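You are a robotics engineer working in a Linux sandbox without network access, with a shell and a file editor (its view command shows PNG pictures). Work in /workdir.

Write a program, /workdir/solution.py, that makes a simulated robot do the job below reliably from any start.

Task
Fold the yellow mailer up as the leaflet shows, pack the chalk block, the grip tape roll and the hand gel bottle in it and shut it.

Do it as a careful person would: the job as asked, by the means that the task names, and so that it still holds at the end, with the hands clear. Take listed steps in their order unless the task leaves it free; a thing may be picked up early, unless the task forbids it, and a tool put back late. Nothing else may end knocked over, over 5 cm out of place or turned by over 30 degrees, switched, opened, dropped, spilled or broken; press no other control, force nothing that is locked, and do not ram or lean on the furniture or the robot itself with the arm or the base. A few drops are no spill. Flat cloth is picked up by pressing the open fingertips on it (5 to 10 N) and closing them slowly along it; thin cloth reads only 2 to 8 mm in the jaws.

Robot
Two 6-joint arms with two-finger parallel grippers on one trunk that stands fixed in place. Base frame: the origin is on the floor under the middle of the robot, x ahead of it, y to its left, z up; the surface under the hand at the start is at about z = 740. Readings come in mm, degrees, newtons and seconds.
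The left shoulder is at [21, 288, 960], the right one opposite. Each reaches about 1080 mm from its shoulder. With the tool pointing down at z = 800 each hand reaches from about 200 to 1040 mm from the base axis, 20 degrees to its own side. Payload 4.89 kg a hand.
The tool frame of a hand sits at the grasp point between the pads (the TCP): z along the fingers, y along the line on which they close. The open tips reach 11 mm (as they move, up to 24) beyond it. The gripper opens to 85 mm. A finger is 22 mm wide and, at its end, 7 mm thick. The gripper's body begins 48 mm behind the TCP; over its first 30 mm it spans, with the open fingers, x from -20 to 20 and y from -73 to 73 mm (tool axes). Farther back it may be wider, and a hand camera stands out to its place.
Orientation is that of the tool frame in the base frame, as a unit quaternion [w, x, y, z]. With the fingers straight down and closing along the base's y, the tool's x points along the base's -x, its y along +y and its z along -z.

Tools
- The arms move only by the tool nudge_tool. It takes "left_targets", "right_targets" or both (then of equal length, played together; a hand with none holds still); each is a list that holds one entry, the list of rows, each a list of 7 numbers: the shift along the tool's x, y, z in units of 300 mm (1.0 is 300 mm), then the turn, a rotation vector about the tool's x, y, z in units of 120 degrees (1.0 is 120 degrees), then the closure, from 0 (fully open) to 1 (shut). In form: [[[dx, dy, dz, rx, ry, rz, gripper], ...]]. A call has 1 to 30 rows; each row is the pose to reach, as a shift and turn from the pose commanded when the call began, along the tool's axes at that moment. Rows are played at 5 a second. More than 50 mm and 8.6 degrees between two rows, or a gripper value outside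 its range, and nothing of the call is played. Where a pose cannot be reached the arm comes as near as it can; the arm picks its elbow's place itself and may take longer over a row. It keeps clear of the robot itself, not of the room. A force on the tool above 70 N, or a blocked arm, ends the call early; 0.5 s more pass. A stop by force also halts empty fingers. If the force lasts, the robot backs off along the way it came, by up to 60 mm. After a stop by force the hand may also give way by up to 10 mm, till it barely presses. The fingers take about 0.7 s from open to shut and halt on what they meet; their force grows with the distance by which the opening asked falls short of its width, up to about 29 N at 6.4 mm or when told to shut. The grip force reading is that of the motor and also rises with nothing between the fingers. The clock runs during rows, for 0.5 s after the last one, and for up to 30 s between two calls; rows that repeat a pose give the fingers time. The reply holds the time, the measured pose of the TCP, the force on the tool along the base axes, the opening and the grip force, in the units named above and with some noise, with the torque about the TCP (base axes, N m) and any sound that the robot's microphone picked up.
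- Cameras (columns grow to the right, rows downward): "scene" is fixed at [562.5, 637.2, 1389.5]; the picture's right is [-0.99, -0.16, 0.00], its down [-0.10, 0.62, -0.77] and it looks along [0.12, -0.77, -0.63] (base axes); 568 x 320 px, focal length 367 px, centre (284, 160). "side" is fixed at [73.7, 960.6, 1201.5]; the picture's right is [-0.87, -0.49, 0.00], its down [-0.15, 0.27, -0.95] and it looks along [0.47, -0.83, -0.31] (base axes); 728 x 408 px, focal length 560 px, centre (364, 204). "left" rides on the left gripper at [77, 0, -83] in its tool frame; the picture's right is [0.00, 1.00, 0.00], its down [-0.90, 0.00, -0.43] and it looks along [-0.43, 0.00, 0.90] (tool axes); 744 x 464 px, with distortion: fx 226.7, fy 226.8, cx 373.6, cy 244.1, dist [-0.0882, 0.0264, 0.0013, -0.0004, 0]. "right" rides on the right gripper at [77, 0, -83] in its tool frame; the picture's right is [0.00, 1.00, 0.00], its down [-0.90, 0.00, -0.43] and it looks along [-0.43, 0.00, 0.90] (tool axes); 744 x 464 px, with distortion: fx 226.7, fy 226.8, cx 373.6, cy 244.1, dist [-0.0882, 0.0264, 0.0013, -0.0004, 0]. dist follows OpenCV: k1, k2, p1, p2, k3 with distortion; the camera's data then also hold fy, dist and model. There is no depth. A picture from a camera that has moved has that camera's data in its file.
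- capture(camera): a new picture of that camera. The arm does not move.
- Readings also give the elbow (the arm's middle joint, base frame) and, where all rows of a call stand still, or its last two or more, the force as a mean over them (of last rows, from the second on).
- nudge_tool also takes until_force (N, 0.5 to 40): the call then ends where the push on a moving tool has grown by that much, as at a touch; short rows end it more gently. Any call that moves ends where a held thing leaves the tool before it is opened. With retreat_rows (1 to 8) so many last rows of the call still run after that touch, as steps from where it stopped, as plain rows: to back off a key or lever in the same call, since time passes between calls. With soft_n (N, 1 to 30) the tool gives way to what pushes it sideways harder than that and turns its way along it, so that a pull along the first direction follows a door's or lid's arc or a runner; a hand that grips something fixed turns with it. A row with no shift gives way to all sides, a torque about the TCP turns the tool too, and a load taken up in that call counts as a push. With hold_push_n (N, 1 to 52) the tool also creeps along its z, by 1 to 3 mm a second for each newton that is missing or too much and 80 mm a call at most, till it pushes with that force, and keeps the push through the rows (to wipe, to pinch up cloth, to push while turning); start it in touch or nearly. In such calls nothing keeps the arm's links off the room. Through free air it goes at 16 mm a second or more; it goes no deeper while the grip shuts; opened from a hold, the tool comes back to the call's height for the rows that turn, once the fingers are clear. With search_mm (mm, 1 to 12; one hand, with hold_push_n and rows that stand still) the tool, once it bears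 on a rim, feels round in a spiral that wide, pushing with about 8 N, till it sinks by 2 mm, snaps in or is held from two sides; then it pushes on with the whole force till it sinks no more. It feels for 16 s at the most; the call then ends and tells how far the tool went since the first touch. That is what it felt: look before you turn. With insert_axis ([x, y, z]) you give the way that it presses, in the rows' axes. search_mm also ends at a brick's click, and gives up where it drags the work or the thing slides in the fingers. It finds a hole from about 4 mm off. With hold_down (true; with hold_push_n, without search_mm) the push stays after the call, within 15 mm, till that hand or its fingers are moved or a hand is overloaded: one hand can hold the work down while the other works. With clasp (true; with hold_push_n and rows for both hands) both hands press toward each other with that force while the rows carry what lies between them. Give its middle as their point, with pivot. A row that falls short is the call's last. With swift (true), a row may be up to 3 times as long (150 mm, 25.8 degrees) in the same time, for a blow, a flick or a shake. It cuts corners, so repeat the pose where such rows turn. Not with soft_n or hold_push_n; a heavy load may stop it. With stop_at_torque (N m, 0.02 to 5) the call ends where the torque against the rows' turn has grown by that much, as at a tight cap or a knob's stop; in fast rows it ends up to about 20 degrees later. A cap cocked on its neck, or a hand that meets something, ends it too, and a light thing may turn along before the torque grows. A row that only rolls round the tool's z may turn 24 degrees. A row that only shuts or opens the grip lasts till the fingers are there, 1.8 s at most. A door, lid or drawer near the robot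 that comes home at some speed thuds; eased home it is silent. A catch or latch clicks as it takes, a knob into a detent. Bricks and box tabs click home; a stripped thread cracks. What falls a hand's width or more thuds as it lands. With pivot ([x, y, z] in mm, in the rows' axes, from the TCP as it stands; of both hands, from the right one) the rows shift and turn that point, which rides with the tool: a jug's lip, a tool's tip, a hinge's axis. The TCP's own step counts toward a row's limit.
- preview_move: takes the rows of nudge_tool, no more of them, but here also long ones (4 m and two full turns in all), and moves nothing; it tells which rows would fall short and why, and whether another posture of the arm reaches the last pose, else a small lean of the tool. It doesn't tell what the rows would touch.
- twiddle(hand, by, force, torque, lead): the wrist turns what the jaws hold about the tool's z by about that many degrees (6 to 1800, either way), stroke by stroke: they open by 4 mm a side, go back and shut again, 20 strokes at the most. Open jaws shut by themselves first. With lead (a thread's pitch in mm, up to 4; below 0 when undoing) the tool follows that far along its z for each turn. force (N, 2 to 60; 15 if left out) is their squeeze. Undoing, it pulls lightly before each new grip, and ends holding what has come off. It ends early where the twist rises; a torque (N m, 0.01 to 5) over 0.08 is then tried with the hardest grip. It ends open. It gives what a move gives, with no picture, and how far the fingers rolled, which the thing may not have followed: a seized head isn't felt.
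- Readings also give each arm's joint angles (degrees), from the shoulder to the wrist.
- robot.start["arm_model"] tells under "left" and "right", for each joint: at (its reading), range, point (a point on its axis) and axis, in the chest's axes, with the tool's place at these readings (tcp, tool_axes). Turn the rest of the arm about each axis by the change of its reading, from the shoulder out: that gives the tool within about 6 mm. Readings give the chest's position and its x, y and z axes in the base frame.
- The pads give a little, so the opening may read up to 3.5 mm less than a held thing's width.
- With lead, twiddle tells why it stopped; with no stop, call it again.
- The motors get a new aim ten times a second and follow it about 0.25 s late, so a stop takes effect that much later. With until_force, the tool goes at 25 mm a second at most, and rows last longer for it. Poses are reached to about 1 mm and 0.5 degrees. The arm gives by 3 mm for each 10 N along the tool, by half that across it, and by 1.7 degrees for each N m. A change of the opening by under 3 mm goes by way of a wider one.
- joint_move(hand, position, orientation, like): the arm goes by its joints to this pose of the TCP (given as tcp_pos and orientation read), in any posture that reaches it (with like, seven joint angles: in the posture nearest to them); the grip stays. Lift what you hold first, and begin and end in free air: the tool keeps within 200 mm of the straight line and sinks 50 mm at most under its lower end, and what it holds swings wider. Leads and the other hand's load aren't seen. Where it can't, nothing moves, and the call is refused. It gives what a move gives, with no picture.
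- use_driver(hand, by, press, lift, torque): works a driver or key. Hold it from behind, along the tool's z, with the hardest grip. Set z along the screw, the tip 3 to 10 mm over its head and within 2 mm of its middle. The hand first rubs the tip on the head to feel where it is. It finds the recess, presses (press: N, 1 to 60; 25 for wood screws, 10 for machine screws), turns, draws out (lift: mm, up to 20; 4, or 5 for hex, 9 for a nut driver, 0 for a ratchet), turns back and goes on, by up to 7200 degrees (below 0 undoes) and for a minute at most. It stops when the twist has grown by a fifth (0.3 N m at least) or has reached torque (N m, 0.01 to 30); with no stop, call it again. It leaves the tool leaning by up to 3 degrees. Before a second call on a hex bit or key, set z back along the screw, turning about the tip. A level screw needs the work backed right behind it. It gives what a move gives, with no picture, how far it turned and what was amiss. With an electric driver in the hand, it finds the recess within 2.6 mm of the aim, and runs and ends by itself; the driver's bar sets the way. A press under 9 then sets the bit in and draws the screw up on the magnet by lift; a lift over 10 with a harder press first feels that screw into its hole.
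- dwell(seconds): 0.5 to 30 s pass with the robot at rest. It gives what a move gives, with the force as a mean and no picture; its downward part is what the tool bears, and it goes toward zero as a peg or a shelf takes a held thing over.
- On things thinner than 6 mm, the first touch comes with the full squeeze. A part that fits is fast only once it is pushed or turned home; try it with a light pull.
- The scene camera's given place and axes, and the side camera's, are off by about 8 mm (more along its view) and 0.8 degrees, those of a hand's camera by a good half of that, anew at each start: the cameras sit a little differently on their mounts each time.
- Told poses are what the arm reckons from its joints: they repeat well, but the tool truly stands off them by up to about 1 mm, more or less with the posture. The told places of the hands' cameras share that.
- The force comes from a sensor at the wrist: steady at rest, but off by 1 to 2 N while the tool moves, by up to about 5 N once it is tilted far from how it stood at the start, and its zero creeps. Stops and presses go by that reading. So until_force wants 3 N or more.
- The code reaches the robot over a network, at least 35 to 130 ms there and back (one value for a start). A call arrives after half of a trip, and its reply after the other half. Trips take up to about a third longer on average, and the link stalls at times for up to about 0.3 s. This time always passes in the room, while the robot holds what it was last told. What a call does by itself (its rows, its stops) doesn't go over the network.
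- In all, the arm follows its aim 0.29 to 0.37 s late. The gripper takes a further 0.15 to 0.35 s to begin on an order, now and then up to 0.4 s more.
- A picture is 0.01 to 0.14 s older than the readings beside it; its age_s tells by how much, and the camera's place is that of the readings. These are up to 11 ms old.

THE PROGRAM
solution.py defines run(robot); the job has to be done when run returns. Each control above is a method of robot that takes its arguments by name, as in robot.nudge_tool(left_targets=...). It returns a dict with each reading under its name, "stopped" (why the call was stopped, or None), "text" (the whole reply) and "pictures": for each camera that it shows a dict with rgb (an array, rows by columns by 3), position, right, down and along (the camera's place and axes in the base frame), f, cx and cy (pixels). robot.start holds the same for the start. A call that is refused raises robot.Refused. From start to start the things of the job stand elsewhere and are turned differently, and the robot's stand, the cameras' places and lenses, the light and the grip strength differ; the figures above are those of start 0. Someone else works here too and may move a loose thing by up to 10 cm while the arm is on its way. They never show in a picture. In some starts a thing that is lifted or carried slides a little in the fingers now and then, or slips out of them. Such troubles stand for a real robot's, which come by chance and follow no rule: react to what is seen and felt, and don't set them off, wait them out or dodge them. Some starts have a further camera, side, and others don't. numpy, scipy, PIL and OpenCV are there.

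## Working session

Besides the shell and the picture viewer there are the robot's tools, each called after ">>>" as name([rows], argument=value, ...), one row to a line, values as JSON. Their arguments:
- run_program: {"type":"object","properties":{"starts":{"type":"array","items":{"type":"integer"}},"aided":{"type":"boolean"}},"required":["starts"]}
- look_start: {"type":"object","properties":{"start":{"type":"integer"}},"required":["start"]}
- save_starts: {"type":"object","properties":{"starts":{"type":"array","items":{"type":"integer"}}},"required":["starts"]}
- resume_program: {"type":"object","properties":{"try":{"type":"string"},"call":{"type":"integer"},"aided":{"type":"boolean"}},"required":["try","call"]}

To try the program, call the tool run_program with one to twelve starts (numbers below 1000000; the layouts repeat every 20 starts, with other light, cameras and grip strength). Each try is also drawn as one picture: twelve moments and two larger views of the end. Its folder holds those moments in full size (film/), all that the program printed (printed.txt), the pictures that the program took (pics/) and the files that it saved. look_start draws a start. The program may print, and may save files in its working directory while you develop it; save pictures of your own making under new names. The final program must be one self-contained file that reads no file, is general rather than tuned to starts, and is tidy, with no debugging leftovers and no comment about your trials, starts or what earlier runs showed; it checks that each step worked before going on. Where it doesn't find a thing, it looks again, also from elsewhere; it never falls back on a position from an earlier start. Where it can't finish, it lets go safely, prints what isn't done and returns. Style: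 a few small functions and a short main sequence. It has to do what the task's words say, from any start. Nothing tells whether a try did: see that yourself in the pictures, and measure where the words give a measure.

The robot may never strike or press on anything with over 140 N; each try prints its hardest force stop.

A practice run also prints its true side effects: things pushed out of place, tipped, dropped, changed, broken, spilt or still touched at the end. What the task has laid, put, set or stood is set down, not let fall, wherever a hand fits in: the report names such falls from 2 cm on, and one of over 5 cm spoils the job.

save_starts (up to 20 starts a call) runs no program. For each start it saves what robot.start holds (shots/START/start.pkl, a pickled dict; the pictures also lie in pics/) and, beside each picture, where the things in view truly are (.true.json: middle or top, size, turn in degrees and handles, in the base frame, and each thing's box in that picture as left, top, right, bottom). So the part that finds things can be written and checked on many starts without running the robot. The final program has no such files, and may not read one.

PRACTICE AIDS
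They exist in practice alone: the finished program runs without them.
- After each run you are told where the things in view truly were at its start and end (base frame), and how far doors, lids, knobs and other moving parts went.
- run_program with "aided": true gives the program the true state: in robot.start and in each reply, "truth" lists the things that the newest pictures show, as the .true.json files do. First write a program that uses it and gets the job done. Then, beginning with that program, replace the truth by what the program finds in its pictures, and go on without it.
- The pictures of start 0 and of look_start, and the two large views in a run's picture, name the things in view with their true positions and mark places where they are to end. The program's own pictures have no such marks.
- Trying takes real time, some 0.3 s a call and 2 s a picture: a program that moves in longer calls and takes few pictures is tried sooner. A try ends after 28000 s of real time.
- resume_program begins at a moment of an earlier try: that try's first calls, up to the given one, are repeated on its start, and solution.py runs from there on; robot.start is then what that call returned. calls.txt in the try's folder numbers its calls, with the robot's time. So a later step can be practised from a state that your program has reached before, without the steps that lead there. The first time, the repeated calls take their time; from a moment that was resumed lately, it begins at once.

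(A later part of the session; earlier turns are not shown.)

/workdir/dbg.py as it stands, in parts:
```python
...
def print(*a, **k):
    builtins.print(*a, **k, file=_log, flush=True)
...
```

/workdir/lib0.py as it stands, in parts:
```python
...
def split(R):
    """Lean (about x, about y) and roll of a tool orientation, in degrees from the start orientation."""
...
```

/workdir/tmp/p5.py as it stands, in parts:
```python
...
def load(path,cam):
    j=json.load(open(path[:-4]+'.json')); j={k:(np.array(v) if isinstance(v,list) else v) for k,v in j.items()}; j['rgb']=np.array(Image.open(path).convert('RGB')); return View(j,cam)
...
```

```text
truly, parts that move: yellow mailer left inner wall turns from 90 (shut) to 0 (open) degrees: 0 at the start, 0 to 109.8 on the way, 91.8 at the end; yellow mailer left wall top turns from 90 (shut) to 0 (open) degrees: 0 at the start, 0 to 98.3 on the way, 87.4 at the end; yellow mailer left outer wall turns from 90 (shut) to 0 (open) degrees: -0 at the start, -0 to 90.5 on the way, 89.5 at the end; yellow mailer left back ear turns from 90 (shut) to 0 (open) degrees: 0 at the start, -28.2 to 145.6 on the way, 89.5 at the end; yellow mailer left front ear turns from 90 (shut) to 0 (open) degrees: -0 at the start, -27.9 to 145.6 on the way, 89.5 at the end; yellow mailer right back ear turns from 90 (shut) to 0 (open) degrees: 0 at the start, -28.2 to 143.3 on the way, 89.5 at the end; yellow mailer right outer wall turns from 90 (shut) to 0 (open) degrees: -0 at the start, -0.2 to 90.5 on the way, 89.5 at the end; yellow mailer right wall top turns from 90 (shut) to 0 (open) degrees: 0 at the start, 0 to 98.5 on the way, 88 at the end
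The mailer is folded, packed and shut.

start 110: the program ran to its end; ended at 597 s after 261 calls; force stops 0; side effects: none; picture: runs/056_start110/film.png
truly, at the start (base frame, mm): yellow mailer middle [560.0, 189.0, 741.0], turned -112.0 degrees; chalk block middle [684.0, -58.0, 755.0], turned -162.0 degrees; yellow mailer inside top [564.0, 187.0, 743.0], turned -112.0 degrees; grip tape roll middle [811.0, -66.0, 752.0], turned -85.0 degrees; hand gel bottle middle [560.0, -152.0, 751.0], turned -52.0 degrees; yellow mailer left front ear middle [526.0, 333.0, 741.0], turned to -0.0 degrees (shut 90.0, open 0.0); yellow mailer left outer wall middle [607.0, 306.0, 741.0], turned to -0.0 degrees (shut 90.0, open 0.0); yellow mailer left wall top middle [618.0, 335.0, 741.0], turned to 0.0 degrees (shut 90.0, open 0.0); yellow mailer left inner wall middle [630.0, 363.0, 741.0], turned to 0.0 degrees (shut 90.0, open 0.0); yellow mailer front wall middle [480.0, 221.0, 741.0], turned to 0.0 degrees (shut 90.0, open 0.0); yellow mailer left back ear middle [684.0, 270.0, 741.0], turned to 0.0 degrees (shut 90.0, open 0.0); vinyl hand weight middle [544.0, -290.0, 764.0], turned 0.0 degrees; yellow mailer back wall middle [641.0, 157.0, 741.0], turned to -0.0 degrees (shut 90.0, open 0.0); vinyl hand weight middle [456.0, -290.0, 761.0], turned 0.0 degrees; vinyl hand weight middle [632.0, -290.0, 761.0], turned 0.0 degrees; yellow mailer right inner wall middle [491.0, 15.0, 741.0], turned to 0.0 degrees (shut 90.0, open 0.0)
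truly, at the end (base frame, mm): yellow mailer middle [548.0, 178.0, 741.0], turned -90.0 degrees; chalk block middle [555.0, 187.0, 758.0], turned -179.0 degrees; yellow mailer inside top [552.0, 178.0, 743.0], turned -90.0 degrees; grip tape roll middle [546.0, 127.0, 755.0], turned -20.0 degrees; hand gel bottle middle [556.0, 232.0, 754.0], turned 1.0 degrees; yellow mailer right wall top middle [548.0, 82.0, 797.0], turned to 85.5 degrees (shut 90.0, open 0.0); yellow mailer left wall top middle [548.0, 273.0, 797.0], turned to 87.1 degrees (shut 90.0, open 0.0); yellow mailer right front ear middle [514.0, 82.0, 770.0], turned to 89.5 degrees (shut 90.0, open 0.0); yellow mailer left front ear middle [513.0, 273.0, 770.0], turned to 89.5 degrees (shut 90.0, open 0.0); yellow mailer right outer wall middle [548.0, 79.0, 769.0], turned to 89.5 degrees (shut 90.0, open 0.0); yellow mailer left outer wall middle [548.0, 276.0, 769.0], turned to 89.5 degrees (shut 90.0, open 0.0); yellow mailer right inner wall middle [548.0, 86.0, 770.0], turned to 93.7 degrees (shut 90.0, open 0.0); yellow mailer right lid wing middle [551.0, 90.0, 774.0], turned to 89.4 degrees (shut 90.0, open 0.0); yellow mailer left inner wall middle [548.0, 269.0, 770.0], turned to 92.1 degrees (shut 90.0, open 0.0); yellow mailer left lid wing middle [550.0, 265.0, 774.0], turned to 89.1 degrees (shut 90.0, open 0.0); yellow mailer right back ear middle [582.0, 83.0, 769.0], turned to 89.5 degrees (shut 90.0, open 0.0)
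truly, parts that move: yellow mailer left front ear turns from 90 (shut) to 0 (open) degrees: -0 at the start, -34.8 to 146.2 on the way, 89.5 at the end; yellow mailer left outer wall turns from 90 (shut) to 0 (open) degrees: -0 at the start, -0 to 90.5 on the way, 89.5 at the end; yellow mailer left wall top turns from 90 (shut) to 0 (open) degrees: 0 at the start, 0 to 98.6 on the way, 87.1 at the end; yellow mailer left inner wall turns from 90 (shut) to 0 (open) degrees: 0 at the start, 0 to 106.5 on the way, 92.1 at the end; yellow mailer front wall turns from 90 (shut) to 0 (open) degrees: 0 at the start, -0.1 to 148.3 on the way, 85.8 at the end; yellow mailer left back ear turns from 90 (shut) to 0 (open) degrees: 0 at the start, -34 to 145 on the way, 89.5 at the end; yellow mailer back wall turns from 90 (shut) to 0 (open) degrees: -0 at the start, -0.4 to 149.5 on the way, 88 at the end; yellow mailer right inner wall turns from 90 (shut) to 0 (open) degrees: 0 at the start, 0 to 109 on the way, 93.7 at the end
The mailer is folded, packed and shut.

start 112: the program ran to its end; ended at 620 s after 286 calls; force stops 0; side effects: none; picture: runs/056_start112/film.png
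truly, at the start (base frame, mm): yellow mailer middle [762.0, 132.0, 741.0], turned -75.0 degrees; chalk block middle [907.0, -31.0, 755.0], turned 33.0 degrees; yellow mailer inside top [766.0, 133.0, 743.0], turned -75.0 degrees; grip tape roll middle [799.0, -197.0, 752.0], turned 82.0 degrees; hand gel bottle middle [950.0, -199.0, 751.0], turned -48.0 degrees; vinyl hand weight middle [656.0, -340.0, 761.0], turned 0.0 degrees; yellow mailer left front ear middle [649.0, 227.0, 741.0], turned to -0.0 degrees (shut 90.0, open 0.0); vinyl hand weight middle [744.0, -340.0, 764.0], turned 0.0 degrees; yellow mailer left inner wall middle [715.0, 313.0, 741.0], turned to 0.0 degrees (shut 90.0, open 0.0); yellow mailer left wall top middle [723.0, 283.0, 741.0], turned to 0.0 degrees (shut 90.0, open 0.0); yellow mailer left outer wall middle [731.0, 254.0, 741.0], turned to -0.0 degrees (shut 90.0, open 0.0); yellow mailer front wall middle [679.0, 110.0, 741.0], turned to 0.0 degrees (shut 90.0, open 0.0); yellow mailer right front ear middle [710.0, -7.0, 741.0], turned to -0.0 degrees (shut 90.0, open 0.0); thumb nut middle [700.0, -454.0, 749.0], turned -90.0 degrees; yellow mailer right inner wall middle [809.0, -49.0, 741.0], turned to 0.0 degrees (shut 90.0, open 0.0); yellow mailer left back ear middle [814.0, 270.0, 741.0], turned to 0.0 degrees (shut 90.0, open 0.0)
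truly, at the end (base frame, mm): yellow mailer middle [689.0, 59.0, 741.0], turned -89.0 degrees; chalk block middle [698.0, 68.0, 758.0], turned 1.0 degrees; yellow mailer inside top [693.0, 59.0, 743.0], turned -89.0 degrees; grip tape roll middle [688.0, 8.0, 755.0], turned 157.0 degrees; hand gel bottle middle [694.0, 117.0, 754.0], turned 2.0 degrees; yellow mailer right wall top middle [691.0, -36.0, 797.0], turned to 83.7 degrees (shut 90.0, open 0.0); yellow mailer left wall top middle [687.0, 154.0, 797.0], turned to 86.0 degrees (shut 90.0, open 0.0); yellow mailer right front ear middle [655.0, -37.0, 770.0], turned to 89.5 degrees (shut 90.0, open 0.0); yellow mailer left front ear middle [652.0, 153.0, 770.0], turned to 89.5 degrees (shut 90.0, open 0.0); yellow mailer right outer wall middle [691.0, -40.0, 769.0], turned to 89.5 degrees (shut 90.0, open 0.0); yellow mailer left outer wall middle [687.0, 157.0, 769.0], turned to 89.5 degrees (shut 90.0, open 0.0); yellow mailer right inner wall middle [690.0, -32.0, 770.0], turned to 95.5 degrees (shut 90.0, open 0.0); yellow mailer left inner wall middle [687.0, 150.0, 770.0], turned to 93.2 degrees (shut 90.0, open 0.0); yellow mailer right lid wing middle [692.0, -28.0, 774.0], turned to 88.9 degrees (shut 90.0, open 0.0); yellow mailer left lid wing middle [689.0, 146.0, 774.0], turned to 88.9 degrees (shut 90.0, open 0.0); yellow mailer right back ear middle [724.0, -36.0, 768.0], turned to 89.5 degrees (shut 90.0, open 0.0)
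truly, parts that move: yellow mailer left front ear turns from 90 (shut) to 0 (open) degrees: -0 at the start, -26.7 to 147.6 on the way, 89.5 at the end; yellow mailer left inner wall turns from 90 (shut) to 0 (open) degrees: 0 at the start, 0 to 108.5 on the way, 93.2 at the end; yellow mailer left wall top turns from 90 (shut) to 0 (open) degrees: 0 at the start, 0 to 98.2 on the way, 86 at the end; yellow mailer left outer wall turns from 90 (shut) to 0 (open) degrees: -0 at the start, -0 to 90.5 on the way, 89.5 at the end; yellow mailer front wall turns from 90 (shut) to 0 (open) degrees: 0 at the start, 0 to 145.8 on the way, 85.6 at the end; yellow mailer right front ear turns from 90 (shut) to 0 (open) degrees: -0 at the start, -26.7 to 144.3 on the way, 89.5 at the end; yellow mailer right inner wall turns from 90 (shut) to 0 (open) degrees: 0 at the start, 0 to 109.3 on the way, 95.5 at the end; yellow mailer left back ear turns from 90 (shut) to 0 (open) degrees: 0 at the start, -27.8 to 145.6 on the way, 89.5 at the end
The mailer is folded, packed and shut.

start 114: the program ran to its end; ended at 614 s after 271 calls; force stops 0; side effects: none; picture: runs/056_start114/film.png
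truly, at the start (base frame, mm): yellow mailer middle [550.0, 14.0, 741.0], turned -75.0 degrees; chalk block middle [453.0, -216.0, 755.0], turned 118.0 degrees; yellow mailer inside top [554.0, 15.0, 743.0], turned -75.0 degrees; grip tape roll middle [781.0, -125.0, 752.0], turned -128.0 degrees; hand gel bottle middle [555.0, -299.0, 751.0], turned 38.0 degrees; vinyl hand weight middle [632.0, -440.0, 761.0], turned 0.0 degrees; vinyl hand weight middle [544.0, -440.0, 764.0], turned 0.0 degrees; yellow mailer left back ear middle [601.0, 153.0, 741.0], turned to 0.0 degrees (shut 90.0, open 0.0); yellow mailer left lid wing middle [690.0, 163.0, 741.0], turned to 0.0 degrees (shut 90.0, open 0.0); yellow mailer left wall top middle [510.0, 166.0, 741.0], turned to 0.0 degrees (shut 90.0, open 0.0); yellow mailer left inner wall middle [502.0, 195.0, 741.0], turned to 0.0 degrees (shut 90.0, open 0.0); vinyl hand weight middle [720.0, -440.0, 764.0], turned 0.0 degrees; yellow mailer left outer wall middle [518.0, 136.0, 741.0], turned to -0.0 degrees (shut 90.0, open 0.0); vinyl hand weight middle [456.0, -440.0, 761.0], turned 0.0 degrees; yellow mailer back wall middle [634.0, 37.0, 741.0], turned to -0.0 degrees (shut 90.0, open 0.0); yellow mailer lid middle [716.0, 59.0, 741.0], turned to -0.0 degrees (shut 90.0, open 0.0)
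truly, at the end (base frame, mm): yellow mailer middle [567.0, 21.0, 741.0], turned -90.0 degrees; chalk block middle [575.0, 32.0, 758.0], turned -180.0 degrees; yellow mailer inside top [571.0, 21.0, 743.0], turned -90.0 degrees; grip tape roll middle [565.0, -27.0, 755.0], turned -60.0 degrees; hand gel bottle middle [574.0, 79.0, 754.0], turned 2.0 degrees; yellow mailer right wall top middle [567.0, -74.0, 797.0], turned to 85.5 degrees (shut 90.0, open 0.0); yellow mailer left wall top middle [567.0, 116.0, 797.0], turned to 87.7 degrees (shut 90.0, open 0.0); yellow mailer right front ear middle [532.0, -74.0, 770.0], turned to 89.5 degrees (shut 90.0, open 0.0); yellow mailer left front ear middle [532.0, 116.0, 770.0], turned to 89.5 degrees (shut 90.0, open 0.0); yellow mailer right outer wall middle [567.0, -77.0, 769.0], turned to 89.5 degrees (shut 90.0, open 0.0); yellow mailer left outer wall middle [567.0, 120.0, 769.0], turned to 89.5 degrees (shut 90.0, open 0.0); yellow mailer right inner wall middle [567.0, -70.0, 770.0], turned to 93.8 degrees (shut 90.0, open 0.0); yellow mailer right lid wing middle [569.0, -65.0, 774.0], turned to 91.3 degrees (shut 90.0, open 0.0); yellow mailer left inner wall middle [567.0, 113.0, 770.0], turned to 91.6 degrees (shut 90.0, open 0.0); yellow mailer left lid wing middle [569.0, 108.0, 774.0], turned to 90.3 degrees (shut 90.0, open 0.0); yellow mailer right back ear middle [600.0, -74.0, 768.0], turned to 89.5 degrees (shut 90.0, open 0.0)
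truly, parts that move: yellow mailer left back ear turns from 90 (shut) to 0 (open) degrees: 0 at the start, -27.2 to 143.1 on the way, 89.5 at the end; yellow mailer left lid wing turns from 90 (shut) to 0 (open) degrees: 0 at the start, 0 to 157.8 on the way, 90.3 at the end; yellow mailer left wall top turns from 90 (shut) to 0 (open) degrees: 0 at the start, 0 to 97.8 on the way, 87.7 at the end; yellow mailer left inner wall turns from 90 (shut) to 0 (open) degrees: 0 at the start, 0 to 109.1 on the way, 91.6 at the end; yellow mailer left outer wall turns from 90 (shut) to 0 (open) degrees: -0 at the start, -0 to 90.5 on the way, 89.5 at the end; yellow mailer back wall turns from 90 (shut) to 0 (open) degrees: -0 at the start, -0.5 to 147.3 on the way, 89.2 at the end; yellow mailer lid turns from 90 (shut) to 0 (open) degrees: -0 at the start, -4.9 to 93.1 on the way, 93.1 at the end; yellow mailer right outer wall turns from 90 (shut) to 0 (open) degrees: -0 at the start, -0.2 to 90.5 on the way, 89.5 at the end
The mailer is folded, packed and shut.

start 117: the program ran to its end; ended at 576 s after 262 calls; force stops 0; side effects: none; picture: runs/056_start117/film.png
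truly, at the start (base frame, mm): yellow mailer middle [732.0, 28.0, 741.0], turned -78.0 degrees; chalk block middle [670.0, -273.0, 755.0], turned -99.0 degrees; yellow mailer inside top [736.0, 28.0, 743.0], turned -78.0 degrees; grip tape roll middle [1002.0, -115.0, 752.0], turned 145.0 degrees; hand gel bottle middle [855.0, -244.0, 751.0], turned -176.0 degrees; vinyl hand weight middle [656.0, -440.0, 761.0], turned 0.0 degrees; yellow mailer right front ear middle [673.0, -108.0, 741.0], turned to -0.0 degrees (shut 90.0, open 0.0); vinyl hand weight middle [744.0, -440.0, 764.0], turned 0.0 degrees; yellow mailer left front ear middle [624.0, 129.0, 741.0], turned to -0.0 degrees (shut 90.0, open 0.0); yellow mailer right inner wall middle [770.0, -156.0, 741.0], turned to 0.0 degrees (shut 90.0, open 0.0); yellow mailer front wall middle [647.0, 10.0, 741.0], turned to 0.0 degrees (shut 90.0, open 0.0); yellow mailer right wall top middle [764.0, -126.0, 741.0], turned to 0.0 degrees (shut 90.0, open 0.0); yellow mailer left outer wall middle [706.0, 151.0, 741.0], turned to -0.0 degrees (shut 90.0, open 0.0); yellow mailer left wall top middle [700.0, 181.0, 741.0], turned to 0.0 degrees (shut 90.0, open 0.0); yellow mailer left inner wall middle [693.0, 211.0, 741.0], turned to 0.0 degrees (shut 90.0, open 0.0); yellow mailer right outer wall middle [758.0, -96.0, 741.0], turned to -0.0 degrees (shut 90.0, open 0.0)
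truly, at the end (base frame, mm): yellow mailer middle [670.0, 18.0, 741.0], turned -90.0 degrees; chalk block middle [677.0, 27.0, 758.0], turned 179.0 degrees; yellow mailer inside top [674.0, 18.0, 743.0], turned -90.0 degrees; grip tape roll middle [666.0, -35.0, 755.0], turned -143.0 degrees; hand gel bottle middle [680.0, 77.0, 754.0], turned 178.0 degrees; yellow mailer right wall top middle [669.0, -77.0, 797.0], turned to 84.3 degrees (shut 90.0, open 0.0); yellow mailer left wall top middle [671.0, 113.0, 797.0], turned to 85.5 degrees (shut 90.0, open 0.0); yellow mailer right front ear middle [634.0, -77.0, 770.0], turned to 89.5 degrees (shut 90.0, open 0.0); yellow mailer left front ear middle [635.0, 113.0, 770.0], turned to 89.5 degrees (shut 90.0, open 0.0); yellow mailer right outer wall middle [669.0, -81.0, 769.0], turned to 89.5 degrees (shut 90.0, open 0.0); yellow mailer left outer wall middle [671.0, 116.0, 769.0], turned to 89.5 degrees (shut 90.0, open 0.0); yellow mailer right inner wall middle [670.0, -74.0, 770.0], turned to 94.9 degrees (shut 90.0, open 0.0); yellow mailer right lid wing middle [671.0, -69.0, 774.0], turned to 90.0 degrees (shut 90.0, open 0.0); yellow mailer left inner wall middle [671.0, 109.0, 770.0], turned to 93.7 degrees (shut 90.0, open 0.0); yellow mailer left lid wing middle [673.0, 105.0, 774.0], turned to 88.9 degrees (shut 90.0, open 0.0); yellow mailer right back ear middle [703.0, -78.0, 768.0], turned to 89.5 degrees (shut 90.0, open 0.0)
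truly, parts that move: yellow mailer right front ear turns from 90 (shut) to 0 (open) degrees: -0 at the start, -27.9 to 147.2 on the way, 89.5 at the end; yellow mailer left front ear turns from 90 (shut) to 0 (open) degrees: -0 at the start, -27.9 to 144.3 on the way, 89.5 at the end; yellow mailer right inner wall turns from 90 (shut) to 0 (open) degrees: 0 at the start, 0 to 104.1 on the way, 94.9 at the end; yellow mailer front wall turns from 90 (shut) to 0 (open) degrees: 0 at the start, -0.2 to 146.6 on the way, 84.1 at the end; yellow mailer right wall top turns from 90 (shut) to 0 (open) degrees: 0 at the start, 0 to 97.3 on the way, 84.3 at the end; yellow mailer left outer wall turns from 90 (shut) to 0 (open) degrees: -0 at the start, -0 to 90.5 on the way, 89.5 at the end; yellow mailer left wall top turns from 90 (shut) to 0 (open) degrees: 0 at the start, 0 to 98 on the way, 85.5 at the end; yellow mailer left inner wall turns from 90 (shut) to 0 (open) degrees: 0 at the start, 0 to 108 on the way, 93.7 at the end
The mailer is folded, packed and shut.

start 118: the program ran to its end; ended at 580 s after 268 calls; force stops 0; side effects: none; picture: runs/056_start118/film.png
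truly, at the start (base frame, mm): yellow mailer middle [629.0, 56.0, 741.0], turned -95.0 degrees; chalk block middle [527.0, -310.0, 755.0], turned 124.0 degrees; yellow mailer inside top [633.0, 55.0, 743.0], turned -95.0 degrees; grip tape roll middle [633.0, -220.0, 752.0], turned -27.0 degrees; hand gel bottle middle [755.0, -178.0, 751.0], turned 43.0 degrees; vinyl hand weight middle [594.0, -490.0, 764.0], turned 0.0 degrees; vinyl hand weight middle [506.0, -490.0, 761.0], turned 0.0 degrees; vinyl hand weight middle [682.0, -490.0, 761.0], turned 0.0 degrees; yellow mailer left front ear middle [555.0, 184.0, 741.0], turned to -0.0 degrees (shut 90.0, open 0.0); yellow mailer front wall middle [544.0, 63.0, 741.0], turned to 0.0 degrees (shut 90.0, open 0.0); yellow mailer left outer wall middle [640.0, 181.0, 741.0], turned to -0.0 degrees (shut 90.0, open 0.0); yellow mailer left wall top middle [643.0, 212.0, 741.0], turned to 0.0 degrees (shut 90.0, open 0.0); yellow mailer left inner wall middle [646.0, 242.0, 741.0], turned to 0.0 degrees (shut 90.0, open 0.0); thumb nut middle [550.0, -604.0, 749.0], turned -90.0 degrees; vinyl hand weight middle [770.0, -490.0, 764.0], turned 0.0 degrees; thumb nut middle [638.0, -604.0, 749.0], turned -90.0 degrees
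truly, at the end (base frame, mm): yellow mailer middle [563.0, 38.0, 741.0], turned -91.0 degrees; chalk block middle [571.0, 49.0, 758.0], turned 179.0 degrees; yellow mailer inside top [567.0, 38.0, 743.0], turned -91.0 degrees; grip tape roll middle [559.0, -10.0, 755.0], turned 43.0 degrees; hand gel bottle middle [572.0, 96.0, 754.0], turned 0.0 degrees; yellow mailer right wall top middle [561.0, -58.0, 797.0], turned to 86.6 degrees (shut 90.0, open 0.0); yellow mailer left wall top middle [565.0, 133.0, 797.0], turned to 88.1 degrees (shut 90.0, open 0.0); yellow mailer right front ear middle [526.0, -57.0, 770.0], turned to 89.5 degrees (shut 90.0, open 0.0); yellow mailer left front ear middle [530.0, 134.0, 770.0], turned to 89.5 degrees (shut 90.0, open 0.0); yellow mailer right outer wall middle [561.0, -61.0, 769.0], turned to 89.5 degrees (shut 90.0, open 0.0); yellow mailer left outer wall middle [565.0, 136.0, 769.0], turned to 89.5 degrees (shut 90.0, open 0.0); yellow mailer right inner wall middle [561.0, -54.0, 770.0], turned to 92.7 degrees (shut 90.0, open 0.0); yellow mailer right lid wing middle [564.0, -50.0, 774.0], turned to 88.9 degrees (shut 90.0, open 0.0); yellow mailer left inner wall middle [565.0, 129.0, 770.0], turned to 91.1 degrees (shut 90.0, open 0.0); yellow mailer left lid wing middle [568.0, 125.0, 774.0], turned to 88.9 degrees (shut 90.0, open 0.0); yellow mailer right back ear middle [595.0, -58.0, 768.0], turned to 89.5 degrees (shut 90.0, open 0.0)
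truly, parts that move: yellow mailer left front ear turns from 90 (shut) to 0 (open) degrees: -0 at the start, -27.9 to 144.5 on the way, 89.5 at the end; yellow mailer front wall turns from 90 (shut) to 0 (open) degrees: 0 at the start, -0.1 to 146.6 on the way, 85.3 at the end; yellow mailer left outer wall turns from 90 (shut) to 0 (open) degrees: -0 at the start, -0 to 90.5 on the way, 89.5 at the end; yellow mailer left wall top turns from 90 (shut) to 0 (open) degrees: 0 at the start, 0 to 97.5 on the way, 88.1 at the end; yellow mailer left inner wall turns from 90 (shut) to 0 (open) degrees: 0 at the start, 0 to 105.5 on the way, 91.1 at the end; yellow mailer right back ear turns from 90 (shut) to 0 (open) degrees: 0 at the start, -25.5 to 141.7 on the way, 89.5 at the end; yellow mailer left back ear turns from 90 (shut) to 0 (open) degrees: 0 at the start, -25.5 to 144.9 on the way, 89.5 at the end; yellow mailer right outer wall turns from 90 (shut) to 0 (open) degrees: -0 at the start, -0.2 to 90.5 on the way, 89.5 at the end
The mailer is folded, packed and shut.

start 122: the program ran to its end; ended at 590 s after 260 calls; force stops 0; side effects: none; picture: runs/056_start122/film.png
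truly, at the start (base frame, mm): yellow mailer middle [547.0, 188.0, 741.0], turned -98.0 degrees; chalk block middle [816.0, -147.0, 755.0], turned 84.0 degrees; yellow mailer inside top [551.0, 187.0, 743.0], turned -98.0 degrees; grip tape roll middle [683.0, -44.0, 752.0], turned -45.0 degrees; hand gel bottle middle [630.0, -189.0, 751.0], turned -89.0 degrees; yellow mailer left back ear middle [649.0, 295.0, 741.0], turned to 0.0 degrees (shut 90.0, open 0.0); yellow mailer left wall top middle [570.0, 343.0, 741.0], turned to 0.0 degrees (shut 90.0, open 0.0); yellow mailer left outer wall middle [566.0, 313.0, 741.0], turned to -0.0 degrees (shut 90.0, open 0.0); yellow mailer left inner wall middle [574.0, 373.0, 741.0], turned to 0.0 degrees (shut 90.0, open 0.0); yellow mailer left lid wing middle [734.0, 269.0, 741.0], turned to 0.0 degrees (shut 90.0, open 0.0); yellow mailer back wall middle [633.0, 175.0, 741.0], turned to -0.0 degrees (shut 90.0, open 0.0); yellow mailer left front ear middle [481.0, 320.0, 741.0], turned to -0.0 degrees (shut 90.0, open 0.0); yellow mailer lid middle [717.0, 163.0, 741.0], turned to -0.0 degrees (shut 90.0, open 0.0); scrap tray middle [666.0, 515.0, 752.0], turned -90.0 degrees; vinyl hand weight middle [506.0, -340.0, 761.0], turned 0.0 degrees; vinyl hand weight middle [594.0, -340.0, 764.0], turned 0.0 degrees
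truly, at the end (base frame, mm): yellow mailer middle [565.0, 202.0, 741.0], turned -91.0 degrees; chalk block middle [576.0, 213.0, 758.0], turned -1.0 degrees; yellow mailer inside top [569.0, 201.0, 743.0], turned -91.0 degrees; grip tape roll middle [562.0, 154.0, 755.0], turned 14.0 degrees; hand gel bottle middle [577.0, 260.0, 754.0], turned 176.0 degrees; yellow mailer right wall top middle [564.0, 106.0, 797.0], turned to 86.5 degrees (shut 90.0, open 0.0); yellow mailer left wall top middle [567.0, 297.0, 797.0], turned to 86.8 degrees (shut 90.0, open 0.0); yellow mailer right front ear middle [529.0, 107.0, 770.0], turned to 89.5 degrees (shut 90.0, open 0.0); yellow mailer left front ear middle [532.0, 297.0, 770.0], turned to 89.5 degrees (shut 90.0, open 0.0); yellow mailer right outer wall middle [564.0, 103.0, 769.0], turned to 89.5 degrees (shut 90.0, open 0.0); yellow mailer left outer wall middle [567.0, 300.0, 769.0], turned to 89.5 degrees (shut 90.0, open 0.0); yellow mailer right inner wall middle [564.0, 110.0, 770.0], turned to 92.8 degrees (shut 90.0, open 0.0); yellow mailer right lid wing middle [566.0, 114.0, 774.0], turned to 89.8 degrees (shut 90.0, open 0.0); yellow mailer left inner wall middle [567.0, 293.0, 770.0], turned to 92.4 degrees (shut 90.0, open 0.0); yellow mailer left lid wing middle [569.0, 289.0, 774.0], turned to 88.9 degrees (shut 90.0, open 0.0); yellow mailer right back ear middle [597.0, 106.0, 768.0], turned to 89.5 degrees (shut 90.0, open 0.0)
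truly, parts that move: yellow mailer left back ear turns from 90 (shut) to 0 (open) degrees: 0 at the start, -26.9 to 142.8 on the way, 89.5 at the end; yellow mailer left wall top turns from 90 (shut) to 0 (open) degrees: 0 at the start, 0 to 97.5 on the way, 86.8 at the end; yellow mailer left outer wall turns from 90 (shut) to 0 (open) degrees: -0 at the start, -0 to 90.5 on the way, 89.5 at the end; yellow mailer left inner wall turns from 90 (shut) to 0 (open) degrees: 0 at the start, 0 to 109 on the way, 92.4 at the end; yellow mailer left lid wing turns from 90 (shut) to 0 (open) degrees: 0 at the start, 0 to 154.3 on the way, 88.9 at the end; yellow mailer back wall turns from 90 (shut) to 0 (open) degrees: -0 at the start, -0.3 to 147.2 on the way, 88.7 at the end; yellow mailer left front ear turns from 90 (shut) to 0 (open) degrees: -0 at the start, -28.1 to 145.2 on the way, 89.5 at the end; yellow mailer lid turns from 90 (shut) to 0 (open) degrees: -0 at the start, -4.8 to 93.6 on the way, 93.6 at the end
The mailer is folded, packed and shut.

start 127: the program ran to its end; ended at 533 s after 250 calls; force stops 0; side effects: none; picture: runs/056_start127/film.png
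truly, at the start (base frame, mm): yellow mailer middle [773.0, 244.0, 741.0], turned -67.0 degrees; chalk block middle [679.0, -102.0, 755.0], turned -19.0 degrees; yellow mailer inside top [776.0, 245.0, 743.0], turned -67.0 degrees; grip tape roll middle [877.0, -147.0, 752.0], turned -88.0 degrees; hand gel bottle middle [858.0, -49.0, 751.0], turned 30.0 degrees; yellow mailer left front ear middle [646.0, 321.0, 741.0], turned to -0.0 degrees (shut 90.0, open 0.0); vinyl hand weight middle [606.0, -290.0, 761.0], turned 0.0 degrees; yellow mailer front wall middle [694.0, 209.0, 741.0], turned to 0.0 degrees (shut 90.0, open 0.0); vinyl hand weight middle [694.0, -290.0, 764.0], turned 0.0 degrees; yellow mailer left outer wall middle [723.0, 359.0, 741.0], turned to -0.0 degrees (shut 90.0, open 0.0); yellow mailer left wall top middle [710.0, 388.0, 741.0], turned to 0.0 degrees (shut 90.0, open 0.0); yellow mailer left inner wall middle [698.0, 415.0, 741.0], turned to 0.0 degrees (shut 90.0, open 0.0); thumb nut middle [650.0, -404.0, 749.0], turned -90.0 degrees; vinyl hand weight middle [782.0, -290.0, 761.0], turned 0.0 degrees; yellow mailer right front ear middle [743.0, 99.0, 741.0], turned to -0.0 degrees (shut 90.0, open 0.0); yellow mailer left back ear middle [803.0, 389.0, 741.0], turned to 0.0 degrees (shut 90.0, open 0.0)
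truly, at the end (base frame, mm): yellow mailer middle [752.0, 239.0, 741.0], turned -91.0 degrees; chalk block middle [761.0, 250.0, 758.0], turned -1.0 degrees; yellow mailer inside top [756.0, 239.0, 743.0], turned -91.0 degrees; grip tape roll middle [746.0, 191.0, 755.0], turned 2.0 degrees; hand gel bottle middle [759.0, 297.0, 754.0], turned 1.0 degrees; yellow mailer right wall top middle [750.0, 144.0, 797.0], turned to 84.9 degrees (shut 90.0, open 0.0); yellow mailer right inner wall middle [750.0, 148.0, 770.0], turned to 94.3 degrees (shut 90.0, open 0.0); yellow mailer right outer wall middle [750.0, 141.0, 769.0], turned to 89.5 degrees (shut 90.0, open 0.0); yellow mailer lid middle [823.0, 238.0, 853.0], turned to -1.6 degrees (shut 90.0, open 0.0); yellow mailer right front ear middle [715.0, 145.0, 770.0], turned to 89.5 degrees (shut 90.0, open 0.0); yellow mailer right back ear middle [786.0, 144.0, 770.0], turned to 89.5 degrees (shut 90.0, open 0.0); yellow mailer right lid wing middle [821.0, 131.0, 855.0], turned to 0.3 degrees (shut 90.0, open 0.0); yellow mailer front wall middle [690.0, 240.0, 769.0], turned to 84.7 degrees (shut 90.0, open 0.0); yellow mailer back wall middle [813.0, 238.0, 769.0], turned to 84.7 degrees (shut 90.0, open 0.0); yellow mailer tuck flap middle [832.0, 238.0, 934.0], turned to 0.3 degrees (shut 90.0, open 0.0); yellow mailer left wall top middle [753.0, 335.0, 797.0], turned to 88.2 degrees (shut 90.0, open 0.0)
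truly, parts that move: yellow mailer left front ear turns from 90 (shut) to 0 (open) degrees: -0 at the start, -27.9 to 147.9 on the way, 89.5 at the end; yellow mailer front wall turns from 90 (shut) to 0 (open) degrees: 0 at the start, -0.2 to 146.8 on the way, 84.7 at the end; yellow mailer left outer wall turns from 90 (shut) to 0 (open) degrees: -0 at the start, -0 to 90.5 on the way, 89.4 at the end; yellow mailer left wall top turns from 90 (shut) to 0 (open) degrees: 0 at the start, 0 to 97.7 on the way, 88.2 at the end; yellow mailer left inner wall turns from 90 (shut) to 0 (open) degrees: 0 at the start, 0 to 108.8 on the way, 91.1 at the end; yellow mailer right front ear turns from 90 (shut) to 0 (open) degrees: -0 at the start, -27.9 to 146.3 on the way, 89.5 at the end; yellow mailer left back ear turns from 90 (shut) to 0 (open) degrees: 0 at the start, -27 to 145.2 on the way, 89.5 at the end; yellow mailer right outer wall turns from 90 (shut) to 0 (open) degrees: -0 at the start, -0.2 to 90.5 on the way, 89.5 at the end
Not done: the mailer is not packed, not shut; a pose is out of reach.

start 133: the program ran to its end; ended at 595 s after 271 calls; force stops 0; side effects: none; picture: runs/056_start133/film.png
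truly, at the start (base frame, mm): yellow mailer middle [727.0, 62.0, 741.0], turned -74.0 degrees; chalk block middle [694.0, -302.0, 755.0], turned -5.0 degrees; yellow mailer inside top [731.0, 63.0, 743.0], turned -74.0 degrees; grip tape roll middle [923.0, -281.0, 752.0], turned -81.0 degrees; hand gel bottle middle [824.0, -197.0, 751.0], turned 158.0 degrees; vinyl hand weight middle [606.0, -440.0, 761.0], turned 0.0 degrees; vinyl hand weight middle [694.0, -440.0, 764.0], turned 0.0 degrees; yellow mailer left inner wall middle [676.0, 242.0, 741.0], turned to 0.0 degrees (shut 90.0, open 0.0); yellow mailer left wall top middle [684.0, 213.0, 741.0], turned to 0.0 degrees (shut 90.0, open 0.0); yellow mailer left front ear middle [612.0, 155.0, 741.0], turned to -0.0 degrees (shut 90.0, open 0.0); yellow mailer left outer wall middle [693.0, 183.0, 741.0], turned to -0.0 degrees (shut 90.0, open 0.0); thumb nut middle [650.0, -554.0, 749.0], turned -90.0 degrees; vinyl hand weight middle [782.0, -440.0, 761.0], turned 0.0 degrees; yellow mailer left back ear middle [776.0, 202.0, 741.0], turned to 0.0 degrees (shut 90.0, open 0.0); thumb nut middle [738.0, -554.0, 749.0], turned -90.0 degrees; yellow mailer front wall middle [645.0, 38.0, 741.0], turned to 0.0 degrees (shut 90.0, open 0.0)
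truly, at the end (base frame, mm): yellow mailer middle [622.0, 20.0, 741.0], turned -90.0 degrees; chalk block middle [630.0, 29.0, 758.0], turned 0.0 degrees; yellow mailer inside top [626.0, 20.0, 743.0], turned -90.0 degrees; grip tape roll middle [619.0, -29.0, 755.0], turned 0.0 degrees; hand gel bottle middle [629.0, 77.0, 754.0], turned 179.0 degrees; yellow mailer right wall top middle [621.0, -75.0, 797.0], turned to 85.9 degrees (shut 90.0, open 0.0); yellow mailer left wall top middle [622.0, 115.0, 797.0], turned to 87.1 degrees (shut 90.0, open 0.0); yellow mailer right front ear middle [585.0, -75.0, 770.0], turned to 89.5 degrees (shut 90.0, open 0.0); yellow mailer left front ear middle [587.0, 115.0, 770.0], turned to 89.5 degrees (shut 90.0, open 0.0); yellow mailer right outer wall middle [621.0, -79.0, 769.0], turned to 89.5 degrees (shut 90.0, open 0.0); yellow mailer left outer wall middle [622.0, 119.0, 769.0], turned to 89.5 degrees (shut 90.0, open 0.0); yellow mailer right inner wall middle [621.0, -71.0, 770.0], turned to 93.3 degrees (shut 90.0, open 0.0); yellow mailer right lid wing middle [624.0, -67.0, 774.0], turned to 88.9 degrees (shut 90.0, open 0.0); yellow mailer left inner wall middle [622.0, 111.0, 770.0], turned to 92.2 degrees (shut 90.0, open 0.0); yellow mailer left lid wing middle [625.0, 107.0, 774.0], turned to 88.9 degrees (shut 90.0, open 0.0); yellow mailer right back ear middle [655.0, -75.0, 769.0], turned to 89.5 degrees (shut 90.0, open 0.0)
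truly, parts that move: yellow mailer left inner wall turns from 90 (shut) to 0 (open) degrees: 0 at the start, 0 to 109.6 on the way, 92.2 at the end; yellow mailer left wall top turns from 90 (shut) to 0 (open) degrees: 0 at the start, 0 to 97.9 on the way, 87.1 at the end; yellow mailer left front ear turns from 90 (shut) to 0 (open) degrees: -0 at the start, -27.9 to 144.8 on the way, 89.5 at the end; yellow mailer left outer wall turns from 90 (shut) to 0 (open) degrees: -0 at the start, -0 to 90.5 on the way, 89.5 at the end; yellow mailer left back ear turns from 90 (shut) to 0 (open) degrees: 0 at the start, -27.8 to 144.4 on the way, 89.5 at the end; yellow mailer front wall turns from 90 (shut) to 0 (open) degrees: 0 at the start, 0 to 146.7 on the way, 84.2 at the end; yellow mailer right outer wall turns from 90 (shut) to 0 (open) degrees: -0 at the start, -0.2 to 90.5 on the way, 89.5 at the end; yellow mailer right wall top turns from 90 (shut) to 0 (open) degrees: 0 at the start, 0 to 97.8 on the way, 85.9 at the end
The mailer is folded, packed and shut.

start 145: the program ran to its end; ended at 593 s after 261 calls; force stops 0; side effects: none; picture: runs/056_start145/film.png
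truly, at the start (base frame, mm): yellow mailer middle [736.0, 240.0, 741.0], turned -84.0 degrees; chalk block middle [644.0, -88.0, 755.0], turned -65.0 degrees; yellow mailer inside top [740.0, 240.0, 743.0], turned -84.0 degrees; grip tape roll middle [768.0, -119.0, 752.0], turned -16.0 degrees; hand gel bottle middle [888.0, 3.0, 751.0], turned -40.0 degrees; vinyl hand weight middle [606.0, -290.0, 761.0], turned 0.0 degrees; vinyl hand weight middle [694.0, -290.0, 764.0], turned 0.0 degrees; yellow mailer left outer wall middle [724.0, 365.0, 741.0], turned to -0.0 degrees (shut 90.0, open 0.0); yellow mailer left wall top middle [721.0, 396.0, 741.0], turned to 0.0 degrees (shut 90.0, open 0.0); yellow mailer left front ear middle [639.0, 352.0, 741.0], turned to -0.0 degrees (shut 90.0, open 0.0); yellow mailer left inner wall middle [718.0, 426.0, 741.0], turned to 0.0 degrees (shut 90.0, open 0.0); thumb nut middle [650.0, -404.0, 749.0], turned -90.0 degrees; vinyl hand weight middle [782.0, -290.0, 761.0], turned 0.0 degrees; yellow mailer left back ear middle [809.0, 369.0, 741.0], turned to 0.0 degrees (shut 90.0, open 0.0); yellow mailer front wall middle [650.0, 232.0, 741.0], turned to 0.0 degrees (shut 90.0, open 0.0); yellow mailer back wall middle [822.0, 248.0, 741.0], turned to -0.0 degrees (shut 90.0, open 0.0)
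truly, at the end (base frame, mm): yellow mailer middle [622.0, 158.0, 741.0], turned -90.0 degrees; chalk block middle [631.0, 169.0, 758.0], turned -180.0 degrees; yellow mailer inside top [626.0, 158.0, 743.0], turned -90.0 degrees; grip tape roll middle [620.0, 109.0, 755.0], turned 51.0 degrees; hand gel bottle middle [629.0, 216.0, 754.0], turned 2.0 degrees; yellow mailer right wall top middle [622.0, 63.0, 797.0], turned to 84.9 degrees (shut 90.0, open 0.0); yellow mailer left wall top middle [622.0, 254.0, 797.0], turned to 85.5 degrees (shut 90.0, open 0.0); yellow mailer right front ear middle [587.0, 63.0, 770.0], turned to 89.5 degrees (shut 90.0, open 0.0); yellow mailer left front ear middle [587.0, 253.0, 770.0], turned to 89.5 degrees (shut 90.0, open 0.0); yellow mailer right outer wall middle [622.0, 60.0, 769.0], turned to 89.5 degrees (shut 90.0, open 0.0); yellow mailer left outer wall middle [622.0, 257.0, 769.0], turned to 89.5 degrees (shut 90.0, open 0.0); yellow mailer right inner wall middle [622.0, 67.0, 770.0], turned to 94.4 degrees (shut 90.0, open 0.0); yellow mailer right lid wing middle [624.0, 71.0, 774.0], turned to 88.9 degrees (shut 90.0, open 0.0); yellow mailer left inner wall middle [622.0, 250.0, 770.0], turned to 93.7 degrees (shut 90.0, open 0.0); yellow mailer left lid wing middle [624.0, 246.0, 774.0], turned to 89.1 degrees (shut 90.0, open 0.0); yellow mailer right back ear middle [656.0, 63.0, 768.0], turned to 89.5 degrees (shut 90.0, open 0.0)
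truly, parts that move: yellow mailer left outer wall turns from 90 (shut) to 0 (open) degrees: -0 at the start, -0 to 90.5 on the way, 89.5 at the end; yellow mailer left wall top turns from 90 (shut) to 0 (open) degrees: 0 at the start, 0 to 97.7 on the way, 85.5 at the end; yellow mailer left front ear turns from 90 (shut) to 0 (open) degrees: -0 at the start, -28 to 146.9 on the way, 89.5 at the end; yellow mailer left inner wall turns from 90 (shut) to 0 (open) degrees: 0 at the start, 0 to 108.8 on the way, 93.7 at the end; yellow mailer left back ear turns from 90 (shut) to 0 (open) degrees: 0 at the start, -27.8 to 144.5 on the way, 89.5 at the end; yellow mailer front wall turns from 90 (shut) to 0 (open) degrees: 0 at the start, -0.1 to 146.9 on the way, 84.1 at the end; yellow mailer back wall turns from 90 (shut) to 0 (open) degrees: -0 at the start, -0.4 to 147.7 on the way, 89.4 at the end; yellow mailer right outer wall turns from 90 (shut) to 0 (open) degrees: -0 at the start, -0.2 to 90.5 on the way, 89.5 at the end
The mailer is folded, packed and shut.
```

```bash
cd /workdir
python3 - <<'E'
import json,glob,numpy as np
for s,n in ((105,6),(127,22)):
    r=f'runs/056_start{s}'
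    for p in sorted(glob.glob(r+'/pics/*.json'))[-n:]:
        j=json.load(open(p)); print(p[-14:],np.round(j['position']),np.round(j['along'],2),np.round(j['right'],2))
    print(open(r+'/calls.txt').read().split('\n')[-10:])
E
cat tmp/m4.py | head -60
```

```text
165_right.json [479. 125. 923.] [ 0.43  0.03 -0.9 ] [-0.06  1.    0.  ]
/174_left.json [462. 354. 966.] [ 0.43 -0.31 -0.85] [ 0.    0.94 -0.34]
175_right.json [537.   6. 811.] [ 0.11  0.77 -0.63] [-0.99  0.03 -0.14]
/202_left.json [468. 417. 970.] [ 0.43 -0.31 -0.85] [-0.    0.94 -0.34]
203_right.json [468. -57. 971.] [ 0.43  0.31 -0.85] [-0.    0.94  0.34]
205_right.json [817.  46. 904.] [ 0.42 -0.23 -0.88] [0.62 0.78 0.09]
['166 376.9 s nudge_tool', '167 378.9 s nudge_tool', '168 379.0 s capture', '169 379.1 s capture', '170 383.4 s nudge_tool', '171 383.4 s capture', '172 385.2 s nudge_tool', '173 386.8 s nudge_tool', '174 388.2 s nudge_tool', '']
209_right.json [551. -98. 932.] [ 0.43 -0.   -0.9 ] [-0.  1. -0.]
219_right.json [553. 162. 933.] [ 0.43  0.   -0.9 ] [0.   1.   0.01]
221_right.json [605. -83. 899.] [ 0.42 -0.11 -0.9 ] [0.27 0.96 0.  ]
224_right.json [537. -79. 899.] [ 0.41 -0.14 -0.9 ] [0.32 0.95 0.  ]
/229_left.json [479. 396. 970.] [ 0.43 -0.31 -0.85] [ 0.    0.94 -0.34]
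230_right.json [547. -93. 929.] [ 0.43  0.   -0.9 ] [0. 1. 0.]
240_right.json [552. 162. 933.] [ 0.43 -0.   -0.9 ] [-0.  1. -0.]
242_right.json [ 804. -169.  900.] [ 0.41  0.14 -0.9 ] [-0.32  0.95 -0.  ]
/248_left.json [480. 397. 970.] [ 0.43 -0.31 -0.85] [ 0.    0.94 -0.34]
249_right.json [ 617. -169.  930.] [ 0.    0.43 -0.9 ] [-1.  0. -0.]
253_right.json [557. 163. 933.] [ 0.43 -0.   -0.9 ] [-0.01  1.   -0.01]
255_right.json [ 711.  -71. 1074.] [ 0.43 -0.   -0.9 ] [ 0.  1. -0.]
257_right.json [ 775. -163.  900.] [ 0.41  0.15 -0.9 ] [-0.34  0.94 -0.  ]
/262_left.json [480. 397. 970.] [ 0.43 -0.31 -0.85] [ 0.    0.94 -0.34]
263_right.json [ 619. -168.  930.] [-0.    0.43 -0.9 ] [-1. -0.  0.]
268_right.json [554. 159. 934.] [ 0.43  0.   -0.9 ] [-0.01  1.   -0.  ]
270_right.json [ 711.  -72. 1075.] [ 0.43 -0.   -0.9 ] [ 0.  1. -0.]
/275_left.json [610. 476. 971.] [ 0.43 -0.31 -0.85] [ 0.    0.94 -0.34]
276_right.json [ 711.  -72. 1075.] [ 0.43 -0.   -0.9 ] [ 0.  1. -0.]
278_right.json [542. -16. 900.] [ 0.33  0.27 -0.9 ] [-0.64  0.77 -0.  ]
/284_left.json [610. 478. 971.] [ 0.43 -0.31 -0.85] [ 0.    0.94 -0.34]
285_right.json [746. -89. 931.] [ 0.    0.43 -0.9 ] [-1.  0.  0.]
['242 521.3 s nudge_tool', '243 521.4 s capture', '244 521.5 s capture', '245 524.0 s nudge_tool', '246 525.1 s nudge_tool', '247 527.8 s nudge_tool', '248 529.5 s nudge_tool', '249 531.2 s nudge_tool', '250 532.8 s nudge_tool', '']
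exec(open('tmp/m3.py').read().split("for i in map")[0])
grip_=grip
for i in map(int,sys.argv[1:]):
    T=truth(i); P=lambda n: np.array([*T[n]['centre'][:2],T[n]['yaw']]); items={n:P(n) for n in LOOKS}; edges=(E[i],Lf[i]); box=Frame(*folding_place(edges))
    m=Mock(i,every=6); arms=Arms(m); builtins.print('==',i,edges,box.place.round(),{n:distance(box.point(BLANK[0]),n,p).min().round() for n,p in items.items()}); print=lambda *a:None; keep=lambda **k:None
    sticks_out=lambda *a:False
    def find_item(a,n,*k):
        if a.pose['right'][6]==85 and abs(a.pose['right'][2]-840)<1: return np.r_[PB.point([PACKING[n][3],PACKING[n][2],0])[:2],0.]
        return items[n]
    arms.move({hand: [upright(hand, box.place[0]+50, box.place[1] - 150 * SIDE[hand], 170, gap=0)] for hand in HANDS})
    lock_side=lambda a,b,h: (pinch_side(a,b,h),a.move({h:[b.pose(h,95,-5,75)]}))
    box=fold_box(arms,box,edges); PB=g=packing_place(box,edges,items); builtins.print('  left side at',box.place.round(),'pack at',g.place)
    box=find_box(arms,drag_box(arms,box,g,'left'),*HANDS)
    box=pack(arms,box,items,edges)
    shut_box(arms,find_box(arms,box,*HANDS)); builtins.print('  t',round(m.st['t']),m.n)
```

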